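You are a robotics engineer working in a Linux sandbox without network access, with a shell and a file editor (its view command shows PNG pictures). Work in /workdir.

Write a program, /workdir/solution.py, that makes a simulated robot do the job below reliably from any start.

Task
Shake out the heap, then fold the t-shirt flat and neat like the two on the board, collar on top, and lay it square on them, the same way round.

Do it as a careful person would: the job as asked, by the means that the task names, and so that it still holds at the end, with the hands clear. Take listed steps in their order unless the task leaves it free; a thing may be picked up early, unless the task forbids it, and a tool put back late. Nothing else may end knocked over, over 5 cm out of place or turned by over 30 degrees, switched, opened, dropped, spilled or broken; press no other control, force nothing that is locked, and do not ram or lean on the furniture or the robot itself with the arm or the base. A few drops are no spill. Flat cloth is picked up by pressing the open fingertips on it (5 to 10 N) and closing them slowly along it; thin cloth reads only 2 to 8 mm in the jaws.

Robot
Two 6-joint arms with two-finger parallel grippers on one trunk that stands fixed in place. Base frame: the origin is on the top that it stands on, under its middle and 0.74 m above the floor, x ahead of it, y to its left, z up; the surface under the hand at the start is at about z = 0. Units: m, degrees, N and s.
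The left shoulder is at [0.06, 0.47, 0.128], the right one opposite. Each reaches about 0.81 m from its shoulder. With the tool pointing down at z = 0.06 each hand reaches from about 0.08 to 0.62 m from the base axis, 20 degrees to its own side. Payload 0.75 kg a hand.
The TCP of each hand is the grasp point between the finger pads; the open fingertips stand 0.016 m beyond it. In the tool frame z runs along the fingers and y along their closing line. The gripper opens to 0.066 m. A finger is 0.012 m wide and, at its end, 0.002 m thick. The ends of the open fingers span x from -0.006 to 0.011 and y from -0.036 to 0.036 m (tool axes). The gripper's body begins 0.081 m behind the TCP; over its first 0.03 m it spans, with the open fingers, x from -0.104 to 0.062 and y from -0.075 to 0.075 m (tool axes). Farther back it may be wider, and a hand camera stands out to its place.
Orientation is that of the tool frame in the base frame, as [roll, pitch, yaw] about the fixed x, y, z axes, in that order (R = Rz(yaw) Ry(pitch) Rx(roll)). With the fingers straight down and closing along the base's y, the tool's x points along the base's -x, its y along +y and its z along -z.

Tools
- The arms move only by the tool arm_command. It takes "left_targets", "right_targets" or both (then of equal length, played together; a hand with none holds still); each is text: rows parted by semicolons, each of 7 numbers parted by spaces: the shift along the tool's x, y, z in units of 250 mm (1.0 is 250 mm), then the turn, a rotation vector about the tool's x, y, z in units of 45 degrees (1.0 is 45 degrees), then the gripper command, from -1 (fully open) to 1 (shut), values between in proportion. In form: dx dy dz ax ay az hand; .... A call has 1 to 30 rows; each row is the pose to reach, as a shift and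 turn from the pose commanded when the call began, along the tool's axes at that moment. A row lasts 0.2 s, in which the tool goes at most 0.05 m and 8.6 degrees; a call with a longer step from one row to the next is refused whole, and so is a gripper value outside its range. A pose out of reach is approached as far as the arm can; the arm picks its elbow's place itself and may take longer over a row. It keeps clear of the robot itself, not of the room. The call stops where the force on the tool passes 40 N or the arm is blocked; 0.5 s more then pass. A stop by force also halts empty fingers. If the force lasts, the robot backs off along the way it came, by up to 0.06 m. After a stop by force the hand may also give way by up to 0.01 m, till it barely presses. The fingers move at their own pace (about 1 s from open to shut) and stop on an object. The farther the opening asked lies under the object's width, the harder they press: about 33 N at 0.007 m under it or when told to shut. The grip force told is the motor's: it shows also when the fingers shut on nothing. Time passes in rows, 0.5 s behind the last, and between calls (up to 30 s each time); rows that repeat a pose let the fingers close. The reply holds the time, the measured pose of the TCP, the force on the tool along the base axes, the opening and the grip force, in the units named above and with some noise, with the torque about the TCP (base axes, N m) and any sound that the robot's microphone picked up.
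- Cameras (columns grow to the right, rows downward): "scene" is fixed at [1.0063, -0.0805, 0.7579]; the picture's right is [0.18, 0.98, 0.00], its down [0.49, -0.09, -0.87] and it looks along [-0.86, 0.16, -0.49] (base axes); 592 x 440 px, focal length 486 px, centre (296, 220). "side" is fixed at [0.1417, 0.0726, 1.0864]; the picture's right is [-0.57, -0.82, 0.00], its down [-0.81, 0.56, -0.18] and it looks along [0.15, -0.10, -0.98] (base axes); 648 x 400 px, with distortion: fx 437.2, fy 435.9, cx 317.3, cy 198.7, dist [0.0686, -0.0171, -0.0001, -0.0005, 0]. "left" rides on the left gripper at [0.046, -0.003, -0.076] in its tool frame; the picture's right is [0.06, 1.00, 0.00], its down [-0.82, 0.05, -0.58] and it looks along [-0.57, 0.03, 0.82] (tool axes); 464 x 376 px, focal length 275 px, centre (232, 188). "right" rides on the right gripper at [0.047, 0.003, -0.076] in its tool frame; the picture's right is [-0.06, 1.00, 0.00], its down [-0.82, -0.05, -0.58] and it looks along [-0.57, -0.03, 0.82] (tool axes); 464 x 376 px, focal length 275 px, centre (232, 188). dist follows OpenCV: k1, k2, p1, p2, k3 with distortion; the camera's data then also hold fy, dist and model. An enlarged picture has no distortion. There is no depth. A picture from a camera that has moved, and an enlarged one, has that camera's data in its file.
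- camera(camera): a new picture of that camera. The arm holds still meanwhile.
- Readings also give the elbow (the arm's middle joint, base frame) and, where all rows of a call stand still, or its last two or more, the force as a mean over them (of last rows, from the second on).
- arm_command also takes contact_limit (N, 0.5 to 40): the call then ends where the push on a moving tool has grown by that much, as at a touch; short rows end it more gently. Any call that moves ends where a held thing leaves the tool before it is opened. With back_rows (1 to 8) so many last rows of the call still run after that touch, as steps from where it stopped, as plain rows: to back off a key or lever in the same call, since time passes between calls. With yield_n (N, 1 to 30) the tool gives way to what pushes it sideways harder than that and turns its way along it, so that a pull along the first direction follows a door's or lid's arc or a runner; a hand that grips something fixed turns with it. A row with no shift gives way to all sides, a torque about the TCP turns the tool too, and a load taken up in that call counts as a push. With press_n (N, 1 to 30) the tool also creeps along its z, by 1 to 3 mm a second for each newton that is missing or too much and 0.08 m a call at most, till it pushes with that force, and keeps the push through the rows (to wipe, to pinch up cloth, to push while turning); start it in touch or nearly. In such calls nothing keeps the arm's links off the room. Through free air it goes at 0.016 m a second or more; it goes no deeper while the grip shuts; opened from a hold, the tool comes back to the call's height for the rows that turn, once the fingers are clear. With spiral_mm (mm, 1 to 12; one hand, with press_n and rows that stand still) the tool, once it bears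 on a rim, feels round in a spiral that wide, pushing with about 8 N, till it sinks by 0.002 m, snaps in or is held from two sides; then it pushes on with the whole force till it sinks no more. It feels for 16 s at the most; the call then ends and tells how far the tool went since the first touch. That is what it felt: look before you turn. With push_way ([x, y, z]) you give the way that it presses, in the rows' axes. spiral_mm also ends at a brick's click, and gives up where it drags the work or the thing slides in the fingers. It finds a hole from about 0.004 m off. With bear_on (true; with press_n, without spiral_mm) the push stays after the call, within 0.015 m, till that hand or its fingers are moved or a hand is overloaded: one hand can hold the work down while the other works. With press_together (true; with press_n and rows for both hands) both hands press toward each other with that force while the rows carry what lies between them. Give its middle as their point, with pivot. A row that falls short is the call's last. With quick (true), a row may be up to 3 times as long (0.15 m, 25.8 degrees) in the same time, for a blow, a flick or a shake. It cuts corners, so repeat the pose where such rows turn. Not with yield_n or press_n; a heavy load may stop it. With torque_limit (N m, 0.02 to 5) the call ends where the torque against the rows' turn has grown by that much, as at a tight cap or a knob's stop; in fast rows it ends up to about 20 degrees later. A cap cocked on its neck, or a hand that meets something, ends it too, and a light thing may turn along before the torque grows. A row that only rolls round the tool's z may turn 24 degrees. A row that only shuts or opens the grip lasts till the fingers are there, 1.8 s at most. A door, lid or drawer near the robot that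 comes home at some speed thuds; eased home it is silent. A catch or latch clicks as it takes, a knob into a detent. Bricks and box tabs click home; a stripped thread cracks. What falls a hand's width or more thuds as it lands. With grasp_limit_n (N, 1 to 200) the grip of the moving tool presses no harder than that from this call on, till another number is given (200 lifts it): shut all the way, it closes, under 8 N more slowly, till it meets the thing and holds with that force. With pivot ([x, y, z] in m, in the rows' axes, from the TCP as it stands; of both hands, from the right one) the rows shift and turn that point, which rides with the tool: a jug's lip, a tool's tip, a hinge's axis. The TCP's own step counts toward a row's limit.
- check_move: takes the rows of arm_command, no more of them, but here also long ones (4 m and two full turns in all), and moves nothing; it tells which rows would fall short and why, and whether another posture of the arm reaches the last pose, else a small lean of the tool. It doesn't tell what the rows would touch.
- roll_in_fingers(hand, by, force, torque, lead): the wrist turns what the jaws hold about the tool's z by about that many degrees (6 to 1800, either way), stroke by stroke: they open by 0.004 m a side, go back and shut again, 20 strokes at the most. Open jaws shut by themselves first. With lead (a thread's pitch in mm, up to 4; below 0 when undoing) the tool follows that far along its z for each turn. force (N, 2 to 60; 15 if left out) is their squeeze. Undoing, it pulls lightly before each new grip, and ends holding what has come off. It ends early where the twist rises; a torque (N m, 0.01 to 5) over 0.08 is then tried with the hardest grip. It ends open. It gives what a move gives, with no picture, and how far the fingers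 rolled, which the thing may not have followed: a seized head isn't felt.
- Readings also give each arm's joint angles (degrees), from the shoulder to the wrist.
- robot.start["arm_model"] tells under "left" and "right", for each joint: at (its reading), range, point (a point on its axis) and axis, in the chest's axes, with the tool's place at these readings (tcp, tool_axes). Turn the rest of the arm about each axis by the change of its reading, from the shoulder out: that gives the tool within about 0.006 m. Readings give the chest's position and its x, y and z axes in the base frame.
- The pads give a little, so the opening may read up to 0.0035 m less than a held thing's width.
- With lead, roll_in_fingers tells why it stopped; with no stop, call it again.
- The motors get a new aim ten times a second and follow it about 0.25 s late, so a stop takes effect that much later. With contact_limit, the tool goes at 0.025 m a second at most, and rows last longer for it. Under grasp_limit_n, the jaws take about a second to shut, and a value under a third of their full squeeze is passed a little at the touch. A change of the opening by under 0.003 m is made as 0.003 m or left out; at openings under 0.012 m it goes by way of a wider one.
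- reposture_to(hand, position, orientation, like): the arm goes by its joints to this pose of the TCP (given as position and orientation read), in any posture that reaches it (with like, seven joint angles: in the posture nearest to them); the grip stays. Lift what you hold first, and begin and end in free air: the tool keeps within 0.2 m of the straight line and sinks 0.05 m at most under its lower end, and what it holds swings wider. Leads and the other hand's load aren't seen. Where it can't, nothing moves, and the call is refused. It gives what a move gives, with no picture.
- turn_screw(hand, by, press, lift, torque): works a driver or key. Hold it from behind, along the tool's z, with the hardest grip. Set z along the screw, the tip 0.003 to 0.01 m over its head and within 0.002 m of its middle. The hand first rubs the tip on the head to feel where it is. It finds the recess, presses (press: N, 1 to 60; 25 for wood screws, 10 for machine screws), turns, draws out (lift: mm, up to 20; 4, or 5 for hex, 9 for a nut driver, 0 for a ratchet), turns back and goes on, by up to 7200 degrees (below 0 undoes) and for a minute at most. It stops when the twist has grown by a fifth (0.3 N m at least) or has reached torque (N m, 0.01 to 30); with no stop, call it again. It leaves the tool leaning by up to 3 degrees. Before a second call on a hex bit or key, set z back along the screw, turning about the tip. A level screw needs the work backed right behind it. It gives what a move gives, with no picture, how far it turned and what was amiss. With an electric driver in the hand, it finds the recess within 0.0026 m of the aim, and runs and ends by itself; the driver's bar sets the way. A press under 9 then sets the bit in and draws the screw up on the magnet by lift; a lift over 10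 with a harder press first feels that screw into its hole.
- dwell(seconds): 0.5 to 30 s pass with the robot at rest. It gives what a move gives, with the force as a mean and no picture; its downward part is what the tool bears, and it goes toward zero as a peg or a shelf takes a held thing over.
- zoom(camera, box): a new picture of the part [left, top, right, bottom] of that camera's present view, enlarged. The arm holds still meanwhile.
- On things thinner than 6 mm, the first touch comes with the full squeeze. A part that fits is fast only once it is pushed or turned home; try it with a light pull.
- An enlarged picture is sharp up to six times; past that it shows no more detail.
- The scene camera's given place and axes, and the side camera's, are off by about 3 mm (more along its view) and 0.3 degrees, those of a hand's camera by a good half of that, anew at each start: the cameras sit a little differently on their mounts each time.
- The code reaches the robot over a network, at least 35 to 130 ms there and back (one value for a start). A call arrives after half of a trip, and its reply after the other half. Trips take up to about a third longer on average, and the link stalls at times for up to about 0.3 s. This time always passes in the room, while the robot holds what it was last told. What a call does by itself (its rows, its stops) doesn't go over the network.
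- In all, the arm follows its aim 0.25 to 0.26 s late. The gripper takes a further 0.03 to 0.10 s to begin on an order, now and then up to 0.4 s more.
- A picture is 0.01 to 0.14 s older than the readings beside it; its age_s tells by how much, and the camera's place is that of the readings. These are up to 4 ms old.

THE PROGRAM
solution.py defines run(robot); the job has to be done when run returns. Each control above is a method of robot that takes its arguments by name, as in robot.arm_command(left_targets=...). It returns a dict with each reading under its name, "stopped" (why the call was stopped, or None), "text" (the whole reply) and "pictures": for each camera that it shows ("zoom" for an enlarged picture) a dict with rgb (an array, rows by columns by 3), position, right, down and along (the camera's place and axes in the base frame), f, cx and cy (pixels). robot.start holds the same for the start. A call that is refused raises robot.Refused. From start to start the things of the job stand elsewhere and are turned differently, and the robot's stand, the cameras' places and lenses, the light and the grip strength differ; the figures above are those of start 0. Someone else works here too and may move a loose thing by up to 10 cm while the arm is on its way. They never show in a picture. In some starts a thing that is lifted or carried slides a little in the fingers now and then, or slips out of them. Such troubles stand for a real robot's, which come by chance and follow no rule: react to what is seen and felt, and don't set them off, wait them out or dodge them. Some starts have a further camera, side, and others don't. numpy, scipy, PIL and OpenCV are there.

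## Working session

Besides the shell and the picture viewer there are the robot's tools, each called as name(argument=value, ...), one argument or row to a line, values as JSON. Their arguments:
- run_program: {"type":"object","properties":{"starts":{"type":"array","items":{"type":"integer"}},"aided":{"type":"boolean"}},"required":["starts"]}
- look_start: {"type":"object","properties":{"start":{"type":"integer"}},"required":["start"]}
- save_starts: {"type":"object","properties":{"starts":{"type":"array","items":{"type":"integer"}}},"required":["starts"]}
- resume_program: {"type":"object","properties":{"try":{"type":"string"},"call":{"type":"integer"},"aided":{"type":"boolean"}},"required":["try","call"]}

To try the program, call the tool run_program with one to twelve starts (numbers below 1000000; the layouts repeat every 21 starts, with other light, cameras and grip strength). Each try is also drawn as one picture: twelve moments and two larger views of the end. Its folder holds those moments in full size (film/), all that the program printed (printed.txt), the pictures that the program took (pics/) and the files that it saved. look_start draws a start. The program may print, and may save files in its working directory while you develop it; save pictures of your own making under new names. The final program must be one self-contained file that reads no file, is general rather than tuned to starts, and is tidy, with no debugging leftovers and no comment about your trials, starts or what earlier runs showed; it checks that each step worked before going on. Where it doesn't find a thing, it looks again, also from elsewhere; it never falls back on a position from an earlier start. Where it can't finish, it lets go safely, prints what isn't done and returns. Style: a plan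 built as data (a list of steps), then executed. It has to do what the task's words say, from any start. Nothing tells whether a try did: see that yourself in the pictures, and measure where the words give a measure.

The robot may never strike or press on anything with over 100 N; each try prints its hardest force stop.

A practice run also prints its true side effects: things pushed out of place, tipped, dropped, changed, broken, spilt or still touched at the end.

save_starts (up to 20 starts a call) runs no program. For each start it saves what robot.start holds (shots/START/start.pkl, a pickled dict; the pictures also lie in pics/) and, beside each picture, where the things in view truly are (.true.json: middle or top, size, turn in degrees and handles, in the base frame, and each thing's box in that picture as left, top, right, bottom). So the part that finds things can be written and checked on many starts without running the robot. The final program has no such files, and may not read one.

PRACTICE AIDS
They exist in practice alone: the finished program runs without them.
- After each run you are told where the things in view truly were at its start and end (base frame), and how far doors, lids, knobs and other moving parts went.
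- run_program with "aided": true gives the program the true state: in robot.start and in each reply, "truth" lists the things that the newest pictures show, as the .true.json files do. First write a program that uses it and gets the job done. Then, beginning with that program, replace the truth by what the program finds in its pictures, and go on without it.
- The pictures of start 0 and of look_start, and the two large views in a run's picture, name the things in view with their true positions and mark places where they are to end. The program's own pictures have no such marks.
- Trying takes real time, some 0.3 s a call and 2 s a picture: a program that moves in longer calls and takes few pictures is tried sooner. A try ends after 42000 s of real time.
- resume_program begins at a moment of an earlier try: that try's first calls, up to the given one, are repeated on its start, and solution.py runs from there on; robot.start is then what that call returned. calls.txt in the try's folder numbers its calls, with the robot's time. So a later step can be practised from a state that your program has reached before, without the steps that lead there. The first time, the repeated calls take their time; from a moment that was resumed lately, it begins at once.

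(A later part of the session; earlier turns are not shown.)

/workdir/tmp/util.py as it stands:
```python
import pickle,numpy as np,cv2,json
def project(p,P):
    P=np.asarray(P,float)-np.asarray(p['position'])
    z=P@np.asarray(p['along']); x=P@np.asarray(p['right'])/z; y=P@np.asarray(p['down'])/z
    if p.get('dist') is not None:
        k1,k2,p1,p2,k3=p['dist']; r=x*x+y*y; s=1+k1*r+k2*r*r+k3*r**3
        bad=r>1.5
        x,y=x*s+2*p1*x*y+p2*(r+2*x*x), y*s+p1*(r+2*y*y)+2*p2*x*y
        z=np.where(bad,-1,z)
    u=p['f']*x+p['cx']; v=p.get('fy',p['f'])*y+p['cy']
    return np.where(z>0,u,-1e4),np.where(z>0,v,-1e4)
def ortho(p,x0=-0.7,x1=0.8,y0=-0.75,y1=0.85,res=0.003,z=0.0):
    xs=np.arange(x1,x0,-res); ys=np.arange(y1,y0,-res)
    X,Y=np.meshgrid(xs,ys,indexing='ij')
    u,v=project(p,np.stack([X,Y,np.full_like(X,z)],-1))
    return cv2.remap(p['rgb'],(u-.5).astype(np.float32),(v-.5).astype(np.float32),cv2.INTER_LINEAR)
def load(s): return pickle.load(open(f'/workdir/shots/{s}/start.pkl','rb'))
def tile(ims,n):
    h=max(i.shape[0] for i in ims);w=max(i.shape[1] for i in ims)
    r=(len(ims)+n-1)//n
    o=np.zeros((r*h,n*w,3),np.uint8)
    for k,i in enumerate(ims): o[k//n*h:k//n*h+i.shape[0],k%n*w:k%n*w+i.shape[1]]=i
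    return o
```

```bash
cd /workdir; cat src/c_eyes.py src/d_shape.py src/e_hands.py
```

```text
def project(picture, points):
    offset = points - np.asarray(picture['position'])
    depth = np.maximum(offset @ picture['along'], 1e-3)
    x, y = offset @ picture['right'] / depth, offset @ picture['down'] / depth
    if picture.get('dist') is not None:
        k1, k2, p1, p2, k3 = picture['dist']
        r = np.minimum(x * x + y * y, 1.5)
        scale = 1 + k1 * r + k2 * r ** 2 + k3 * r ** 3
        x, y = x * scale + 2 * p1 * x * y + p2 * (r + 2 * x * x), y * scale + p1 * (r + 2 * y * y) + 2 * p2 * x * y
    return picture['f'] * x + picture['cx'], picture.get('fy', picture['f']) * y + picture['cy']


class Sight:
    """A picture laid out on the map at some height, with its light and tint measured against the table's."""

    def __init__(self, picture, height, robot_balls):
        self.eye, self.height = np.asarray(picture['position']), height
        rows, columns = picture['rgb'].shape[:2]
        screen = np.zeros((rows, columns), np.uint8)
        for centre, radius in robot_balls:
            depth = (centre - self.eye) @ picture['along']
            if depth > 0.02:
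                cv2.circle(screen, [int(w) for w in project(picture, centre)], int(picture['f'] * (radius + 0.03) / depth), 1, -1)
        u, v = (np.clip(w - 0.5, -1, 4000).astype(np.float32) for w in project(picture, raised(GRID, height)))
        self.seen = (u > 1) & (u < columns - 2) & (v > 1) & (v < rows - 2)
        image = cv2.remap(picture['rgb'].astype(np.float32), u, v, cv2.INTER_LINEAR, borderMode=cv2.BORDER_REPLICATE)
        image = cv2.GaussianBlur(image, (0, 0), 0.8) + 4
        near = image[self.seen & (distance(GRID, 0) < 0.4)]
        white = np.median(near[near.min(1) >= np.percentile(near.min(1), 60)], 0) if len(near) else np.full(3, 150)
        shade = np.log(image / white)
        self.light = shade.mean(2)
        self.tint = shade - self.light[..., None]
        self.strength = np.linalg.norm(self.tint, axis=2)
        dull = (self.light < -0.45) & (self.strength < 0.35)
        self.clear = self.seen & ~grown(dull & (cv2.remap(screen, u, v, cv2.INTER_NEAREST) > 0), 0.006)

    def coloured(self, tint):
        share = self.tint @ tint / (tint @ tint)
        off = np.linalg.norm(self.tint - share[..., None] * tint, axis=2)
        return self.seen & (share > 0.38) & (off < 0.45 * share * np.linalg.norm(tint)) & (self.light > -2.2)

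    def bare_table(self):
        """The smooth grey surface round the robot's foot."""
        plain = self.seen & (self.strength < 0.075) & (abs(self.light + 0.08) < 0.4)
        for field, blur, limit in ((self.light, 0.9, 0.011), (self.tint[..., 0] - self.tint[..., 2], 2.0, 0.006)):
            plain &= np.hypot(*np.gradient(cv2.GaussianBlur(field, (0, 0), blur))) < limit
        labels, _ = ndimage.label(depth_in(~grown(~grown(plain, 0.003), 0.003)) > 0.014)
        return grown(np.isin(labels, labels[distance(GRID, 0) < 0.22]) & (labels > 0), 0.021)


def closed(mask, by):
    """The mask with its narrow gaps and small holes filled."""
    labels, _ = ndimage.label(depth_in(grown(mask, by)) <= by)
    return mask | (labels == 0) | (np.bincount(labels.ravel()) * CELL ** 2 < 0.006)[labels]


def blobs(mask, least):
    labels, count = ndimage.label(mask)
    return [labels == i for i in 1 + np.flatnonzero(np.bincount(labels.ravel())[1:] * CELL ** 2 > least)]


def outline(mask):
    contours, _ = cv2.findContours(mask.astype(np.uint8), cv2.RETR_EXTERNAL, cv2.CHAIN_APPROX_NONE)
    return ORIGIN + CELL * max(contours, key=len)[:, 0, ::-1]


class View:
    """The shirt as it lies: where there is cloth, where its print shows, and where there is surely none."""

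    def __init__(self, cloth, marks, bare):
        self.cloth, self.marks, self.bare = cloth, marks, bare
        self.middle = GRID[cloth].mean(0)


def fused(sights, masks, gap=0):
    """The first camera has its say wherever it has a clear view; the next fills in. Hidden strips are bridged."""
    mask, known = np.zeros((2, CELLS, CELLS), bool)
    for sight, own in zip(sights, masks):
        mask |= own & ~known
        known |= sight.clear
    return closed(mask | (closed(mask, 0.06) & ~known), gap) if gap else mask


class Eyes:
    """Keeps the map of the table and finds the shirt on it."""

    def __init__(self, robot, arms):
        self.robot, self.arms = robot, arms
        self.cameras = [name for name in ('side', 'scene') if name in robot.start['pictures']]

    def sight(self, camera, height=0.005):
        body = [(centre, radius) for a, b, radius in MAST for centre in np.linspace(a, b, 14)]
        for hand in HANDS:
            centres, radii = balls(hand, self.arms.measured(hand)[None])
            body += zip(centres[0], radii)
        return Sight(self.robot.camera(camera=camera)['pictures'][camera], height, body)

    def survey(self):
        """Learn the free table, the cloth's tint and which cloth is the heap."""
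        sights = [self.sight(camera) for camera in self.cameras]
        table = largest(fused(sights, [sight.bare_table() for sight in sights], 0.012) | (distance(GRID, 0) < 0.1))
        if area(table) < 0.1:
            raise Trouble('the table is not seen')
        self.top = hull(table)
        inner = depth_in(self.top) > 0.03
        vivid = np.vstack([sight.tint[inner & sight.seen & (sight.light > -1.6) & (sight.strength > 0.4)] for sight in sights])
        if len(vivid) * CELL ** 2 < 0.003:
            raise Trouble('no cloth is seen')
        self.tint = np.median(vivid, 0)
        cloth = fused(sights, [sight.coloured(self.tint) for sight in sights])
        things = [blob for blob in blobs(closed(cloth, 0.008), 0.004) if area(blob & inner) > 0.004]
        if not things:
            raise Trouble('no heap is seen')
        heap = min(things, key=lambda blob: distance(GRID[blob].mean(0), SHOULDER['right'][:2]))
        self.elsewhere = grown(np.any([np.zeros_like(heap), *blobs(cloth & ~heap, 0.001)], 0), 0.015)
        self.table = closed(table | (grown(heap, 0.05) & self.top), 0.012) & (distance(GRID, 0) > MAST[0][2])
        self.room = depth_in(self.table)
        self.arms.room = [(self.room, CLUTTER)]
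        self.sweep = depth_in(self.table | ~inner)
        return self.view(sights)

    def look(self):
        return self.view([self.sight(camera) for camera in self.cameras])

    def has_moved(self, view):
        """Whether there is cloth well outside the view's."""
        return area(self.look().cloth & view.bare & ~grown(view.cloth, 0.015)) > 0.002

    def view(self, sights):
        known = np.any([sight.clear for sight in sights], 0)
        cloth = fused(sights, [sight.coloured(self.tint) & ~self.elsewhere for sight in sights], 0.008)
        cloth = largest(cloth, cloth & self.top)
        if area(cloth) < 0.004:
            raise Trouble('the shirt is not seen')
        white = fused(sights, [sight.clear & (sight.light > -0.45) & (sight.strength < 0.2) for sight in sights])
        return View(cloth, white & (depth_in(cloth) > 0.008), known & ~cloth & self.table)


def inside(polygon, points):
    """How deep the points lie in a polygon and its mirror image."""
    contour = polygon.astype(np.float32)
    return np.array([cv2.pointPolygonTest(contour, (abs(float(s)), float(t)), True) for s, t in points])


SAMPLES = lattice(0.31, 0.29, 0.0125)
IN_BODY = inside(np.vstack([BODY, (-0.1, 0.2), (-0.1, HEM)]), SAMPLES)
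IN_SLEEVE = inside(SLEEVE, SAMPLES) > 0
SLEEVE_SWING = (distance(np.column_stack([abs(SAMPLES[:, 0]), SAMPLES[:, 1]]), ARMHOLE) < 0.135) & (abs(SAMPLES[:, 0]) > 0.135)
WEIGHTS = np.select([IN_BODY > 0, IN_SLEEVE, SLEEVE_SWING, IN_BODY > -0.06], [1, 0.6, 0, -1])


class Tip:
    """A corner of the cloth's outline: its place, the way into the cloth, and how far it stands out."""

    def __init__(self, place, inward, boldness=1.0):
        self.place, self.inward, self.boldness = place, unit(inward), boldness
        self.grip = place + INSET * self.inward


def tips(view):
    """The corners of the outline, the boldest first."""
    edge = outline(depth_in(depth_in(view.cloth) > 0.004) > -0.004)[::2]
    cloth = GRID[::2, ::2][view.cloth[::2, ::2]]
    apart = distance(edge[:, None], cloth)
    boldness = sum(0.5 - (apart < radius).sum(1) * (2 * CELL) ** 2 / (np.pi * radius ** 2) for radius in (0.04, 0.08))
    found = []
    for i in np.argsort(-boldness):
        if boldness[i] > 0.12 and all(distance(edge[i], tip.place) > 0.07 for tip in found):
            found.append(Tip(edge[i], cloth[apart[i] < 0.05].mean(0) - edge[i], boldness[i]))
    return found


class Shirt(Frame):
    """The shirt's pattern laid over a view, with how well it fits."""

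    def __init__(self, view, near=None, counted=True):
        evidence = cv2.GaussianBlur(view.cloth * 1.0 - view.bare, (0, 0), 2)
        used = (WEIGHTS != 0) & counted

        def rate(place):
            return lookup(evidence, place(SAMPLES[used])) @ WEIGHTS[used] / (WEIGHTS[used] > 0).sum()

        def fitted(frame):
            frame, _ = best_frame(rate, frame.origin, frame.angle + np.arange(-15, 16, 3), 0.048, 0.012)
            return best_frame(rate, frame.origin, frame.angle + np.arange(-3, 3.1, 1), 0.009, 0.003)

        frame, rating = fitted(near or best_frame(rate, view.middle, range(0, 360, 10), 0.06, 0.02)[0])
        self.face_up = area(view.marks) > 0.0005
        self.sure = 1.0
        if near is None:
            turned, rival = fitted(Frame(frame.origin, frame.angle + 180))
            self.sure = rating - rival
            if self.face_up:
                self.sure += np.clip(2 * frame.local(GRID[view.marks].mean(0))[1], -0.1, 0.1)
            if self.sure < 0:
                frame, self.sure = turned, -self.sure
        super().__init__(frame.origin, frame.angle)
        places = self.place(SAMPLES)
        cloth, bare = lookup(view.cloth, places), lookup(view.bare, places)
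        body = (IN_BODY > 0) & counted
        self.lacking = (bare & body).sum() / body.sum()
        self.covered = (cloth & body).sum() / body.sum()
        self.stray = (cloth & counted & (IN_BODY < -0.015) & ~SLEEVE_SWING).sum() / body.sum()
        self.edge = self.local(outline(view.cloth))

    def is_open(self):
        return self.lacking < 0.14 and self.covered > 0.72 and self.stray < 0.03

    def hem_corner(self, side):
        near = self.edge[np.argmax(self.edge @ (side, -1.0))]
        return Tip(self.place(near), unit((-side, 1.0)) @ self.axes)

    def sleeve_tip(self, side):
        """The end of the sleeve on that side, or None if it does not stand out."""
        armhole = ARMHOLE * (side, 1)
        out = self.edge[(self.edge[:, 0] * side > SIDE + 0.025) & (distance(self.edge, armhole) < 0.17)]
        if len(out) < 8:
            return None
        end = out[np.argmax((out - armhole) @ unit((side, 0.25)) + distance(out, armhole))]
        return Tip(self.place(end), (armhole - (0, 0.02) - end) @ self.axes)


def box(mask, angle):
    """The frame and size of the rectangle that fits a mask, turned near the angle, and how far anything sticks out of it."""
    def sides(frame):
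        local = frame.local(outline(mask))
        middle, half = (local.min(0) + local.max(0)) / 2, np.ptp(local, axis=0) / 2
        share = (local - middle) / half
        return [local[(share[:, axis] * way > 0.4) & (abs(share[:, 1 - axis]) < 0.7)] for axis in (0, 1) for way in (-1, 1)]

    frame = Frame(GRID[mask].mean(0), angle)
    for _ in range(2):
        left, right = sides(frame)[:2]
        if min(len(left), len(right)) > 8:
            frame = Frame(frame.origin, frame.angle - np.degrees(np.mean([np.polyfit(e[:, 1], e[:, 0], 1)[0] for e in (left, right)])))
    if min(map(len, sides(frame))) < 4:
        raise Trouble('the cloth is not square')
    limits = np.array([np.median(e[:, axis]) for e, axis in zip(sides(frame), (0, 0, 1, 1))]).reshape(2, 2)
    frame, size = Frame(frame.place(limits.mean(1)), frame.angle), np.ptp(limits, axis=1) + CELL
    return frame, size, (abs(frame.local(outline(mask))) - size / 2).max(0)


class Glimpse:
    """The pile as the hand camera shows it: the rays to its outline and the places of its print."""

    def __init__(self, sight, tint, fingertips, near):
        self.eye, self.pivot = sight.eye, fingertips
        red = sight.coloured(tint) & (distance(GRID, near) < 0.3)
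        self.cloth = largest(closed(red, 0.012), red)
        if area(self.cloth) < 0.008:
            raise Trouble('the pile is not seen')
        self.middle = GRID[self.cloth].mean(0)
        self.marks = GRID[(depth_in(self.cloth) > 0.008) & (sight.light > -0.45) & (sight.strength < 0.2)]
        edge = outline(self.cloth)[::2]
        edge = edge[~lookup(grown(~sight.seen | ((sight.light < -1.05) & (sight.strength < 0.25)), 0.006), edge)]
        self.rays = raised(edge, sight.height) - sight.eye

    def places(self, tilt, height):
        """Where the rays meet a level, once the hand is turned by its unknown tilt."""
        turn = Rotation.from_rotvec(tilt)
        eye, rays = self.pivot + turn.apply(self.eye - self.pivot), turn.apply(self.rays)
        return eye[:2] + rays[:, :2] * ((height - eye[2]) / rays[:, 2:])


def fit_pile(glimpses):
    """The pile's frame and size and the hand's tilt, from glimpses at different heights and places."""
    def misses(values):
        frame = Frame(values[:2], values[2])
        levels = [np.vstack([glimpse.places(values[5:], height) for glimpse in glimpses]) for height in (0.018, PILE_TOP - 0.01)]
        off = np.min([(abs(frame.local(level)) - values[3:5] / 2).max(1) for level in levels], 0)
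        return np.r_[off, (values[3:5] - FOLDED) * 0.5, values[5:] * 0.1]

    first = glimpses[0]
    middle, _, angle = cv2.minAreaRect(first.places(np.zeros(3), PILE_TOP).astype(np.float32))
    if len(first.marks) < 20:
        raise Trouble('the way round of the pile is not seen')
    away = bearing(middle - first.marks.mean(0))
    guess = [*middle, away + wrap(angle - away, 90), *FOLDED, 0, 0, 0]
    fit = optimize.least_squares(misses, guess, loss='soft_l1', f_scale=0.002, x_scale=[1, 1, 300, 1, 1, 3, 3, 3])
    if np.median(abs(fit.fun)) > 0.005 or abs(fit.x[3:5] - FOLDED).max() > 0.03:
        raise Trouble('the pile is not made out')
    return Frame(fit.x[:2], fit.x[2]), fit.x[3:5], fit.x[5:]


NEAR_SIDE = {'left': -1, 'right': 1}  # the side that is held and laid nearest the robot, by the hand at its sleeve
PARK = {'left': pose((0.31, 0.52, 0.28), opening=JAWS), 'right': pose((0.27, -0.48, 0.28), opening=JAWS)}


def other(hand):
    return HANDS[hand == 'left']


def stop(places, speed=0.25, turn=0, point=(0, 0)):
    """A place for each hand on a route. The jaws turn by turn, and the fingers point that many degrees aside."""
    return dict(places=places, speed=speed, turn=turn, point=np.asarray(point))


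def line_turn(before, after):
    """How far the line between the hands turns."""
    return wrap(bearing(np.subtract(after['left'], after['right'])) - bearing(np.subtract(before['left'], before['right'])))


class Hands:
    """Pinches, carries and lets go of cloth, in poses that keep clear of the robot and the room."""

    def __init__(self, arms, eyes):
        self.arms, self.eyes = arms, eyes

    def holding(self):
        return [hand for hand in HANDS if self.arms.holds(hand)]

    def check(self, hands):
        if not all(self.arms.holds(hand) for hand in hands):
            raise Trouble('a hand holds no cloth')

    def cheapest(self, options):
        """Of each hand's poses with their costs, the cheapest with room to spare, and the cost."""
        short = {}
        for hand, (poses, costs) in options.items():
            gap = clearance(hand, poses, self.arms.room)
            costs = costs + 60 * np.maximum(0.025 - gap, 0) + 1000 * ((gap < 0) | (abs(poses[:, ROLL]) > 160))
            best = np.argsort(costs)[:24]
            short[hand] = poses[best], costs[best]
        picks = np.array(list(itertools.product(*(range(len(costs)) for _, costs in short.values()))))
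        poses = {hand: short[hand][0][picks[:, i]] for i, hand in enumerate(short)}
        total = sum(short[hand][1][picks[:, i]] for i, hand in enumerate(short))
        if len(short) == 2:
            gap = gap_between(poses['left'], poses['right'])
            total = total + 60 * np.maximum(0.04 - gap, 0) + 1000 * (gap < 0.012)
        if total.min() >= 1000:
            raise Trouble('there is no room for the hands')
        return {hand: poses[hand][total.argmin()] for hand in poses}, total.min()

    def pinches(self, targets, ends=None, turn=0, leeway=90, surface=0.0, kept=()):
        """Poses that pinch at each hand's (place, way of closing) and can go on, turning, to its end; and their cost."""
        options = {hand: (self.arms.aim[hand][None], np.zeros(1)) for hand in kept}
        for hand, (place, way) in targets.items():
            twist, lean, flip = np.array(list(itertools.product(range(-leeway, leeway + 1, 15), range(-45, 46, 9), (0, 180)))).T
            closing = raised(heading(bearing(way) + twist + flip), 0)
            fingers = Rotation.from_rotvec(closing * lean[:, None], degrees=True).apply((0, 0, -1))
            poses = poses_from(hand, raised(place, surface + 0.004), np.stack([np.cross(closing, fingers), closing, fingers], -1), PINCH)
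            later = poses[:, ROLL] - turn + (wrap(azimuth(hand, ends[hand]) - azimuth(hand, place)) if ends else 0)
            options[hand] = poses, abs(twist) / 35 + abs(lean) / 25 + (poses[:, ROLL] / 130) ** 2 + (later / 130) ** 4
        poses, cost = self.cheapest(options)
        return {hand: poses[hand] for hand in targets}, cost

    def pinch(self, poses, view, hover=0.035):
        """Press the open fingertips on the cloth and shut them, once it is sure that the cloth still lies as in the view."""
        def lifted(height):
            return leg({hand: changed(p, z=p[Z] + height) for hand, p in poses.items()}, 0.4)

        self.arms.move(*self.release(poses), {**lifted(0.15), 'speed': 0.7, 'swing': True}, lifted(hover))
        if self.eyes.has_moved(view):
            raise Trouble('the shirt was moved')
        down = {hand: changed(p, xy=2 * p[:2] - self.arms.measured(hand)[:2], z=p[Z] + 0.002) for hand, p in poses.items()}
        shut = {hand: changed(p, opening=0) for hand, p in down.items()}
        self.arms.move(leg(down, 0.12), leg(down, rows=3), leg(shut), press_n=7)
        self.check(poses)

    def route(self, stops, start=None):
        """Legs through the stops, and their cost. The jaws of two hands turn with the line between them."""
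        last, legs, total = dict(start or self.arms.aim), [], 0
        twisted = dict.fromkeys(HANDS, 0)
        tilt, share, twist = np.array(list(itertools.product(range(-50, 121, 10), (0, 0.5, 1), (0, -20, 20, -45, 45, -80, 80, -120, 120)))).T
        for places, speed, turn, point in (s.values() for s in stops):
            options, rolls = {}, {}
            for hand, place in places.items():
                lean, forward = Frame((0, 0), azimuth(hand, place)).local(point)
                rolls[hand] = last[hand][ROLL] - twisted[hand] + wrap(azimuth(hand, place) - azimuth(hand, last[hand])) - turn
                poses = changed(np.tile(pose(place), (len(tilt), 1)), tilt=tilt, lean=lean * share, roll=rolls[hand] + twist)
                costs = abs(twist) / 30 + abs(tilt - last[hand][TILT]) / 90 + abs(lean) * (1 - share) / 35
                options[hand] = poses, costs + abs(tilt - forward - max(200 * place[Z] - 40, 0)) / 35
            poses, cost = self.cheapest(options)
            twisted.update({hand: poses[hand][ROLL] - rolls[hand] for hand in poses})
            legs.append(leg(poses, speed))
            last.update(poses)
            total += cost
        return legs, total

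    def carry(self, stops):
        self.arms.move(*self.route(stops)[0])
        self.check(stops[0]['places'])

    def hoist(self, places, turn=0):
        """Lift the cloth, let it hang from the places, and shake it."""
        now = {hand: self.arms.aim[hand][:3] for hand in places}
        clear = {hand: raised(p[:2], max(p[Z], 0.16)) for hand, p in now.items()}
        half = {hand: (clear[hand] + places[hand]) / 2 for hand in places}
        legs, _ = self.route([stop(clear, 0.35), stop(half, 0.5, turn / 2), stop(places, 0.5, turn / 2)])
        up = legs[-1]['poses']
        down = {hand: changed(p, z=p[Z] - 0.12) for hand, p in up.items()}
        self.arms.move(*legs, *[leg(down, 0.7), leg(up, 0.7)] * 2)
        self.check(places)

    def release(self, hands):
        """Legs that open the jaws and rise out of the cloth."""
        here = {hand: changed(self.arms.aim[hand], opening=max(self.arms.aim[hand][OPENING], PINCH)) for hand in hands}
        legs = [leg(here)] if any(self.arms.aim[hand][OPENING] == 0 for hand in hands) else []
        if any(p[Z] < 0.15 for p in here.values()):
            legs.append(leg({hand: changed(p, z=p[Z] + 0.04) for hand, p in here.items()}, 0.2))
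            legs.append(leg({hand: changed(p, z=max(p[Z] + 0.04, 0.17)) for hand, p in here.items()}, 0.6))
        return legs

    def park(self, hands=HANDS):
        """Let go and get out of the cameras' way."""
        if any(distance(self.arms.aim[hand][:3], PARK[hand][:3]) > 0.01 for hand in hands):
            self.arms.move(*self.release(hands), leg({hand: PARK[hand] for hand in hands}, 0.7, swing=True))


class Sites:
    """Finds the places on the table that leave the most room for each piece of work."""

    def __init__(self, eyes):
        self.room, self.sweep, self.off_mast = eyes.room, eyes.sweep, 4 * (distance(GRID, 0) - MAST[0][2])
        self.access = {hand: self.access_map(hand) for hand in HANDS}
        self.reach = {hand: 0.75 - distance(GRID, SHOULDER[hand][:2]) for hand in HANDS}
        self.middle = GRID.reshape(-1, 2)[np.min([self.room, *self.access.values()], 0).argmax()]
        self.lanes = {hand: self.lane(hand) for hand in HANDS}

    def access_map(self, hand):
        """How deep each place lies in the part of the table where the hand can pinch."""
        places = raised(GRID[3::6, 3::6].reshape(-1, 2), 0.005)
        good = np.zeros(len(places), bool)
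        for tilt, roll in ((0, 0), (0, 90), (20, 0), (40, 0)):
            good |= clearance(hand, np.hstack([places, np.tile((tilt, 0, roll, 0), (len(places), 1))]), [(self.room, CLUTTER)]) > 0
        return 3 * depth_in(np.kron(good.reshape(CELLS // 6, -1), np.ones((6, 6))) > 0)

    def roomiest(self, needs, angles, reach):
        """The frame that best meets needs of (map, local places, least depth), and the margin that is left."""
        def rate(place):
            margins = [lookup(field, place(points)).min(1) - least for field, points, least in needs]
            return -0.01 * np.log(np.exp(np.divide(margins, -0.01).clip(-50, 50)).sum(0))

        frame, _ = best_frame(rate, self.middle, angles, reach, 0.025)
        return best_frame(rate, frame.origin, frame.angle + np.arange(-6, 7, 3), 0.02, 0.005)

    def lane(self, hand):
        """Where one hand can trail the shirt along the table. It ends at the origin, and t runs to the tail."""
        return self.roomiest([(self.room, lattice(0.07, 0.22, 0.07) + (0, 0.3), 0), (self.room, (0, 0), 0.03),
                              (self.access[hand], (0, 0), 0), (self.reach[hand], (0, 0.5), 0.04),
                              (self.access[other(hand)], [(0, 0.22), (0, 0.48)], 0.02)], range(0, 360, 10), 0.4)[0]

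    def landing(self, width):
        """Where both hands can draw the shirt out. They end on either side of the origin, and t runs to the tail."""
        needs = [(self.room, lattice(width / 2, 0.02, 0.04), 0.01), (self.room, [(-0.12, 0.33), (0.12, 0.33)], 0),
                 (self.sweep, lattice(0.19, 0.2, 0.05) + (0, 0.25), -0.015)]
        for hand, s in zip(HANDS, (-width / 2, width / 2)):
            needs += [(self.access[hand], (s, 0), 0), (self.room, (s, 0), 0.03), (self.reach[hand], (s, 0.36), 0.03)]
        return self.roomiest(needs, range(-40, 61, 10), 0.25)[0]

    def berths(self, sleeve):
        """Where the shirt can lie and be folded when it is laid by one side, with that hand at the sleeve; and the margins."""
        hem, side = other(sleeve), NEAR_SIDE[sleeve]
        swept = np.vstack([lattice(0.17, 0.215, 0.04) - (0.06, 0), lattice(0.04, 0.08, 0.04) + (-0.28, 0.11)])
        needs = [(self.room, lattice(0.1, 0.215, 0.035), -0.005), (self.sweep, swept, -0.025), (self.off_mast, swept, 0),
                 (self.room, [(-0.15, -0.2), (-0.245, 0.12)], 0.005),
                 (self.access[hem], [(-0.15, -0.2), (0.14, -0.2), (0, -0.21)], 0.01), (self.reach[hem], [(-0.26, -0.2), (0, 0.14)], 0),
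                 (self.access[sleeve], [(-0.245, 0.12), (0.12, 0.12), (0, -0.21)], 0), (self.reach[sleeve], (-0.22, 0.12), 0.04)]
        needs = [(field, np.multiply(points, (side, 1)), least) for field, points, least in needs]
        return [self.roomiest(needs, [angle - 90 * side], 0.2) for angle in range(-48, 49, 12)]
```

```bash
cd /workdir; cat src/f_job.py; cat sim/h.py
```

```text
HALF_WIDTH, LENGTH = 0.1, 0.236  # where the folds are made
GATHER, LEAD = 0.012, 0.55
HEM_END, LEAN_FOLD = -1, 35
HEM_GRIP, SLEEVE_GRIP = np.array([0.152, -0.205]), np.array([0.245, 0.12])


def require(condition, complaint):
    if not condition:
        raise Trouble(complaint)


def cheapest_of(plan, choices, complaint='there is no way to take hold of the shirt'):
    """Of the choices that can be planned, the plan that costs least. A plan begins with its cost."""
    plans = []
    for choice in choices:
        with contextlib.suppress(Trouble):
            plans.append(plan(*choice))
    require(plans, complaint)
    return min(plans, key=lambda plan: plan[0])


def fold_stops(frame, starts, ends, base):
    """Stops that carry each hand's grip over a fold, from its start to its end in the frame."""
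    def places(share, height):
        return {hand: raised(frame.place(start + (ends[hand] - start) * share), base + height * distance(ends[hand], start) / 2)
                for hand, start in starts.items()}

    back = LEAN_FOLD * unit(sum(starts.values()) - sum(ends.values())) @ frame.axes
    return [stop(places(0.12, 0.35), 0.15), stop(places(0.5, 0.85), 0.2, point=back / 2),
            stop(places(0.85, 0.35), 0.2, point=back), stop(places(1, 0), 0.12, point=back)]


def near_ends(berth, sleeve, grips):
    """Where the hands end when they draw the shirt into its berth. The grips are (distance from the middle line, t)."""
    rises = {hand: s - grips[other(sleeve)][0] + 0.035 for hand, (s, _) in grips.items()}
    return {hand: raised(berth.place(((s - 0.37 * rises[hand]) * NEAR_SIDE[sleeve], t)), rises[hand]) for hand, (s, t) in grips.items()}


def near_fold(shirt, sleeve, grips):
    """Stops that fold the held side over the body."""
    starts, ends = ({hand: np.array([NEAR_SIDE[sleeve] * (HALF_WIDTH + way * (s - GATHER - HALF_WIDTH)), t])
                     for hand, (s, t) in grips.items()} for way in (1, -1))
    return fold_stops(shirt, starts, ends, 0.012)[1:]


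class Job:
    """The steps of the job. Each checks its result and raises Trouble if it falls short."""

    def __init__(self, robot):
        self.arms = Arms(robot)
        self.eyes = Eyes(robot, self.arms)
        self.hands = Hands(self.arms, self.eyes)

    def look(self):
        self.hands.park()
        self.view = self.eyes.look()
        return self.view

    def fold_plan(self, frame, starts, ends, base):
        """The cost, the pinches and the stops of a fold."""
        way = (sum(ends.values()) - sum(starts.values())) @ frame.axes
        poses, cost = self.hands.pinches({hand: (frame.place(start), way) for hand, start in starts.items()},
                                         {hand: frame.place(end) for hand, end in ends.items()})
        stops = fold_stops(frame, starts, ends, base)
        return cost + self.hands.route(stops, poses)[1] / 3, poses, stops

    def far_plan(self, shirt, sleeve, grips):
        far = -NEAR_SIDE[sleeve]
        return self.fold_plan(shirt, grips, {hand: np.array([2 * far * (HALF_WIDTH + GATHER) - s, t]) for hand, (s, t) in grips.items()}, 0.012)

    def across_plan(self, strip, size):
        def plan(side):
            start = HEM_END * (size[1] / 2 - INSET)
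            starts, ends = ({hand: np.array([s * side * (size[0] / 2 - 0.028), t]) for hand, s in zip(HANDS, (-1, 1))}
                            for t in (start, 2 * HEM_END * (LENGTH - size[1] / 2 + GATHER) - start))
            return self.fold_plan(strip, starts, ends, 0.025)

        return cheapest_of(plan, [(-1,), (1,)])

    def rehearse(self, sleeve, berth, margin):
        """What it costs to make all the folds at a berth."""
        grips = {sleeve: SLEEVE_GRIP, other(sleeve): HEM_GRIP}
        cost = self.hands.route([stop(near_ends(berth, sleeve, grips)), *near_fold(berth, sleeve, grips)], PARK)[1] / 3
        cost += self.far_plan(berth, sleeve, {hand: grip * (-NEAR_SIDE[sleeve], 1) for hand, grip in grips.items()})[0]
        return cost + self.across_plan(berth, (2 * HALF_WIDTH, COLLAR - HEM))[0] - 250 * margin, berth

    def survey(self):
        self.hands.park()
        self.eyes.survey()
        self.sites = Sites(self.eyes)
        self.berths = {}
        for hand in HANDS:
            with contextlib.suppress(Trouble):
                self.berths[hand] = cheapest_of(self.rehearse, [(hand, *berth) for berth in self.sites.berths(hand)])[1]
        require(self.berths, 'there is no room to fold the shirt')

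    def shake_out(self):
        """Pick the shirt up with one hand, shake it and trail it along the table."""
        view = self.look()
        depth = depth_in(view.cloth)

        def plan(hand):
            room = np.min([depth, self.sites.access[hand], np.maximum(self.eyes.room, 0.02)], 0)
            place = GRID.reshape(-1, 2)[room.argmax()]
            require(room.max() > 0.005, 'the shirt is out of reach')
            poses, cost = self.hands.pinches({hand: (place, heading(azimuth(hand, place) + 90))})
            return cost - 100 * room.max() - (hand == 'right'), hand, poses

        _, self.holder, poses = cheapest_of(plan, zip(HANDS))
        self.hands.pinch(poses, view, hover=0.13)
        self.trail()

    def trail(self):
        lane = self.sites.lanes[self.holder]
        self.hands.hoist({self.holder: raised(lane.place((0, 0.36)), 0.56)})
        self.hands.carry([stop({self.holder: raised(lane.place((0, 0.5)), 0.4)}, 0.4),
                          stop({self.holder: raised(lane.origin, 0.08)}, 0.3)])
        self.view, self.tail = self.eyes.look(), lane

    def regrip(self):
        """Let the free hand take the corner that trails farthest."""
        free, held = other(self.holder), self.arms.aim[self.holder][:3]

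        def plan(tip):
            far = self.tail.local(tip.place)[1]
            require(far > 0.12 and distance(tip.place, held[:2]) > 0.17 and lookup(self.eyes.room, tip.grip) > 0, 'no corner trails')
            turn = wrap(100 - bearing(tip.grip - held[:2]) + 180 * (free == 'right'))
            poses, cost = self.hands.pinches({free: (tip.grip, tip.inward)}, turn=turn, kept=[self.holder])
            return cost / 20 - tip.boldness - 2 * far, poses

        self.hands.pinch(cheapest_of(plan, zip(tips(self.view)))[1], self.view)
        self.holder = free

    def lay(self, ends, way, drop):
        """Hang the shirt from both hands, shake it, and draw it onto the table. It trails the ends in the given way."""
        low = min(end[Z] for end in ends.values())

        def places(out, height):
            return {hand: end + raised(way * (out + LEAD * (end[Z] - low)), height - low) for hand, end in ends.items()}

        def farthest(height):
            outs = [places(out, height) for out in np.arange(0.2, 0.55, 0.01)]
            return [there for there in outs if all(distance(there[hand], SHOULDER[hand]) < 0.78 for hand in HANDS)][-1]

        hanging = places(0.2, 0.49)
        self.hands.hoist(hanging, line_turn({hand: self.arms.aim[hand][:2] for hand in HANDS}, {hand: hanging[hand][:2] for hand in HANDS}))
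        self.hands.carry([stop(farthest(drop + 0.06), 0.35), stop(farthest(drop), 0.2), stop(ends, 0.25)])
        self.view = self.eyes.look()

    def spread(self):
        """Change grips, corner by corner, till the shirt lies open."""
        for _ in range(5):
            self.regrip()
            width = min(distance(self.arms.aim['left'][:3], self.arms.aim['right'][:3]), 0.52)
            self.tail = self.sites.landing(width)
            ends = {hand: raised(self.tail.place((s, 0)), 0.03) for hand, s in zip(HANDS, (-width / 2, width / 2))}
            self.lay(ends, self.tail.axes[1], 0.38)
            self.shirt = Shirt(self.view)
            if self.shirt.is_open():
                return
        raise Trouble('the shirt does not open')

    def side_plan(self, shirt, side, sleeve):
        """The cost and the pinches of taking one side, with that hand at its sleeve; and the grips' places on the shirt."""
        corners = {sleeve: shirt.sleeve_tip(side), other(sleeve): shirt.hem_corner(side)}
        require(corners[sleeve] and all(lookup(self.eyes.room, tip.grip) > 0 for tip in corners.values()), 'that side cannot be taken')
        grips = {hand: shirt.local(tip.grip) * (side, 1) for hand, tip in corners.items()}
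        ends = near_ends(self.berths[sleeve], sleeve, grips)
        turn = line_turn({hand: tip.grip for hand, tip in corners.items()}, {hand: end[:2] for hand, end in ends.items()})
        require(abs(turn) < 135, 'the arms would cross')
        poses, cost = self.hands.pinches({hand: (tip.grip, shirt.axes[0]) for hand, tip in corners.items()}, ends, turn)
        return cost + 8 * (shirt.face_up == (side == NEAR_SIDE[sleeve])), sleeve, poses, grips

    def fold_first_side(self):
        """Take one side, lay the shirt face down by it, and fold that side in."""
        shirt, sides = Shirt(self.look(), self.shirt), (-1, 1)
        for _ in range(2):
            _, self.sleeve, poses, grips = cheapest_of(self.side_plan, itertools.product([shirt], sides, self.berths))
            berth, near = self.berths[self.sleeve], NEAR_SIDE[self.sleeve]
            self.hands.pinch(poses, self.view)
            self.lay(near_ends(berth, self.sleeve, grips), -near * berth.axes[0], 0.34)
            laid = SAMPLES[:, 0] * near < 0.06
            shirt = Shirt(self.view, berth, laid)
            grips = {hand: (s, shirt.local(self.arms.aim[hand][:2])[1]) for hand, (s, _) in grips.items()}
            self.hands.carry(near_fold(shirt, self.sleeve, grips))
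            self.shirt = shirt = Shirt(self.look(), shirt, laid)
            if not shirt.face_up:
                require(shirt.is_open(), 'the shirt does not lie flat')
                return
            sides = [-near]
        raise Trouble('the shirt still lies face up')

    def fold_second_side(self):
        shirt, far = self.shirt, -NEAR_SIDE[self.sleeve]
        corners = {self.sleeve: shirt.sleeve_tip(far), other(self.sleeve): shirt.hem_corner(far)}
        if not corners[self.sleeve]:
            raise Trouble('the far sleeve does not lie out')
        _, poses, stops = self.far_plan(shirt, self.sleeve, {hand: shirt.local(tip.grip) for hand, tip in corners.items()})
        self.hands.pinch(poses, self.view)
        self.hands.carry(stops)
        self.bundle, self.size, jutting = box(self.look().cloth, shirt.angle)
        require(abs(self.size[0] - FOLDED[0]) < 0.022 and jutting[0] < 0.02, 'the sides are not folded in neatly')

    def fold_across(self):
        """Fold the hem up to the shoulders."""
        _, poses, stops = self.across_plan(self.bundle, self.size)
        self.hands.pinch(poses, self.view)
        self.hands.carry(stops)
        self.bundle, self.size, jutting = box(self.look().cloth, self.bundle.angle + 180 * (HEM_END > 0))
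        require(abs(self.size - FOLDED).max() < 0.022 and jutting.max() < 0.02, 'the shirt is not folded square')

    def glimpse(self, place, back, height, aside=0):
        """Look at a place with the left hand's camera, from nearer its shoulder."""
        spot = Frame(place, azimuth('left', place)).place((aside, -back))
        there = {'left': pose(raised(spot, height), tilt=-8, opening=JAWS)}
        self.arms.move(leg(there, 0.5, swing=True), leg(there, rows=2))
        return Glimpse(self.eyes.sight('left', PILE_TOP - 0.005), self.eyes.tint, self.arms.measured('left')[:3], place)

    def find_pile(self):
        """Find the pile with the left hand's camera, first where the fixed cameras saw other cloth."""
        guesses = sorted((GRID[blob].mean(0) for blob in blobs(self.eyes.elsewhere & grown(self.eyes.top, 0.1), 0.004)), key=np.linalg.norm)
        guesses = [place for place in guesses if distance(place, SHOULDER['left'][:2]) < 0.65][:1]
        for guess in guesses + [SHOULDER['left'][:2] + 0.45 * heading(angle) for angle in (-135, -165, -110)]:
            with contextlib.suppress(Trouble):
                middle = self.glimpse(guess, 0.2, 0.27).middle
                views = ((0.2, 0.27, 0.08), (0.2, 0.27, -0.08), (0.15, 0.12, 0))
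                self.note_pile(fit_pile([self.glimpse(middle, *view) for view in views])[0])
                return self.hands.park()
        raise Trouble('the pile is not found')

    def note_pile(self, pile):
        self.pile = pile
        low = (abs(pile.local(GRID)) < FOLDED / 2 + 0.09).all(-1)
        self.arms.room = [(self.eyes.room, PILE_TOP), (depth_in(self.eyes.table | low), CLUTTER)]

    def stack(self):
        """Take the folded shirt by its fold, turn it over and lay it on the pile, collar first."""
        bundle, pile, length = self.bundle, self.pile, self.size[1]
        edge = INSET - length / 2
        swing = azimuth('left', pile.origin) - azimuth('left', bundle.origin)
        turn = swing + wrap(pile.angle + 180 * (HEM_END < 0) - bundle.angle - swing)
        poses, _ = self.hands.pinches({'left': (bundle.place((0, edge)), bundle.axes[1])}, {'left': pile.origin}, turn, leeway=0)
        self.hands.pinch(poses, self.view)
        high = PILE_TOP + length + 0.02
        first, last = bundle.place((0, edge + 0.6 * length)), pile.place((0, length / 2 + 0.05))
        shoulder = SHOULDER['left'][:2]
        angles = np.linspace(azimuth('left', first), azimuth('left', last), 5)
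        arc = shoulder + heading(angles) * np.array([0, 0.29, 0.29, 0.29, distance(last, shoulder)])[:, None]
        stops = [stop({'left': raised(first, high - 0.04)}, 0.2)]
        stops += [stop({'left': raised(place, high)}, 0.2, turn / 4) for place in arc[1:]]
        stops += [stop({'left': raised(last, high - 0.06)}, 0.1),
                  stop({'left': raised(pile.place((0, edge + GATHER)), PILE_TOP + 0.02)}, 0.12)]
        self.hands.carry(stops)
        self.hands.park()


PLAN = [('look the table over', Job.survey, 0), ('find the pile', Job.find_pile, 1), ('shake out the heap', Job.shake_out, 2),
        ('spread the shirt', Job.spread, 2), ('fold one side in', Job.fold_first_side, 2),
        ('fold the other side in', Job.fold_second_side, 2), ('fold it across', Job.fold_across, 2),
        ('lay it on the pile', Job.stack, 2)]
"""stand-in harness: python h.py FIRST LAST state start:seed ... [K=V ...]"""
import sys,os,time,traceback,pickle
os.environ['OPENBLAS_NUM_THREADS']='1'
sys.path[:0]=['/workdir/sim','/workdir/tmp']
import numpy as np,cv2
cv2.setNumThreads(1)
from fake import Fake
from util import tile
def build(over={}):
    G={}
    for f in sorted(os.listdir('/workdir/src')):
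        if f.endswith('.py'): exec(compile(open('/workdir/src/'+f).read(),f,'exec'),G)
    G.update(over); return G
def play(start,seed,state,first,last,over={},cl={},film=False,strict=False):
    G=build(over); par=dict(bend=.008,comp=.12); par.update(cl)
    r=Fake(start,seed,None,film=film,**par); job=G['Job'](r); ims=[]; log=[]
    def snap(tag,c=(.15,.08),w=.8):
        a=r.top(c,w,260).copy(); cv2.putText(a,f'{start}:{seed} {tag} {r.t:.0f}',(2,11),0,.38,(255,255,0),1); ims.append(a)
    if not strict:
        req=G['require']
        def soft(c,m):
            if not c and sys._getframe(1).f_code.co_name.startswith('fold'): log.append('!'+m)
            else: req(c,m)
        G['require']=soft
    co=G['cheapest_of']
    def co2(plan,choices):
        why=[]
        def p2(*c):
            try: o=plan(*c); why.append(round(float(o[0]),1)); return o
            except G['Trouble'] as e: why.append(str(e)[:22]); raise
        try: return co(p2,choices)
        finally:
            if over.get('WHY') : log.append(why)
    G['cheapest_of']=co2
    ch=G['Hands'].cheapest
    def ch2(self,options):
        try: return ch(self,options)
        except G['Trouble']:
            if over.get('WHY'): log.append({h:(p[0,:3].round(2).tolist(),round(float(G['clearance'](h,p,self.arms.room).max()),3),round(float(abs(p[:,5]).min()))) for h,(p,c) in options.items()})
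            raise
    G['Hands'].cheapest=ch2
    lay=G['Job'].lay
    def lay2(self,*a): lay(self,*a); snap('lay')
    G['Job'].lay=lay2
    ok=True
    try:
        job.survey(); log.clear(); log.append({h:(f.origin.round(2).tolist(),int(f.angle)) for h,f in job.berths.items()}) if over.get('WHY') else 0
        if state is not None:
            state(r.c,job)
            for i in range(30): r.c.step()
            if first>2: job.view=job.eyes.look(); job.shirt=G['Shirt'](job.view)
        if last>=7:
            if over.get('TRUEPILE',1): job.note_pile(G['Frame'](r.pile[:2]-r.A['left']['off'][:2],r.pyaw+90))
            else: job.find_pile(); log.append(f"pile err {np.round((job.pile.origin-r.pile[:2]+r.A['left']['off'][:2])*1000)} {G['wrap'](job.pile.angle-r.pyaw-90):.1f}")
        t0=r.t
        for i in range(first,last+1):
            name,fn,_=G['PLAN'][i]; fn(job)
            if i==7: snap('end',r.pile[:2],.45); log.append(str(r.score()))
            elif i!=3: snap(name[:14])
            if i in(5,6): log.append(f'size {job.size.round(3)}')
    except G['Trouble'] as e:
        ok=False; log.append('TROUBLE '+str(e)+' @'+'/'.join(f'{f.name}:{f.lineno}' for f in traceback.extract_tb(e.__traceback__)[1:])); snap('trouble')
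    return dict(ok=ok,log=log,ims=ims,r=r,job=job,G=G)
def parse(av):
    over={};cl={};jobs=[]
    for a in av:
        if '=' in a:
            k,v=a.split('='); (cl if k in('bend','mu','mug','th','shear','comp','slip','side') else over)[k]=eval(v)
        else: jobs.append(tuple(map(int,a.split(':'))))
    return over,cl,jobs
def one(a):
    (start,seed),first,last,mode,over,cl=a; t0=time.time(); rg=np.random.RandomState(seed)
    def flat(c,job):
        ang=[125,-55,35,215][seed%4]+rg.uniform(-8,8); c.flat([(.18,.15),(.19,.14),(.22,.16),(.19,.14)][seed%4],ang,up=bool(seed//4%2))
    try: o=play(start,seed,flat if mode=='flat' else None,first,last,over,cl,film=over.get('FILM',0))
    except Exception: return f'{start}:{seed} CRASH '+traceback.format_exc(),[],[]
    r=o['r']; return f"{start}:{seed} t={r.t:.0f} awake={r.awake:.0f} calls={r.calls} wall={time.time()-t0:.0f} {o['log']} {r.notes[:5]}",o['ims'],[a for t,a in r.film or []]
if __name__=='__main__':
    from multiprocessing import Pool
    first,last,mode=int(sys.argv[1]),int(sys.argv[2]),sys.argv[3]; over,cl,jobs=parse(sys.argv[4:])
    with Pool(2) as p: res=p.map(one,[(j,first,last,mode,over,cl) for j in jobs],1)
    n=max(max(len(x[1]) for x in res),1); ims=[]
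    for t,a,f in res: print(t); ims+=a+[np.zeros((1,1,3),'u1')]*(n-len(a))
    if n<=3: n*=2
    cv2.imwrite('/workdir/tmp/'+over.get('OUT','o')+'.png',tile(ims,n)[...,::-1])
    if res[0][2]: cv2.imwrite('/workdir/tmp/f.png',tile(res[0][2][:63],9)[...,::-1])
```

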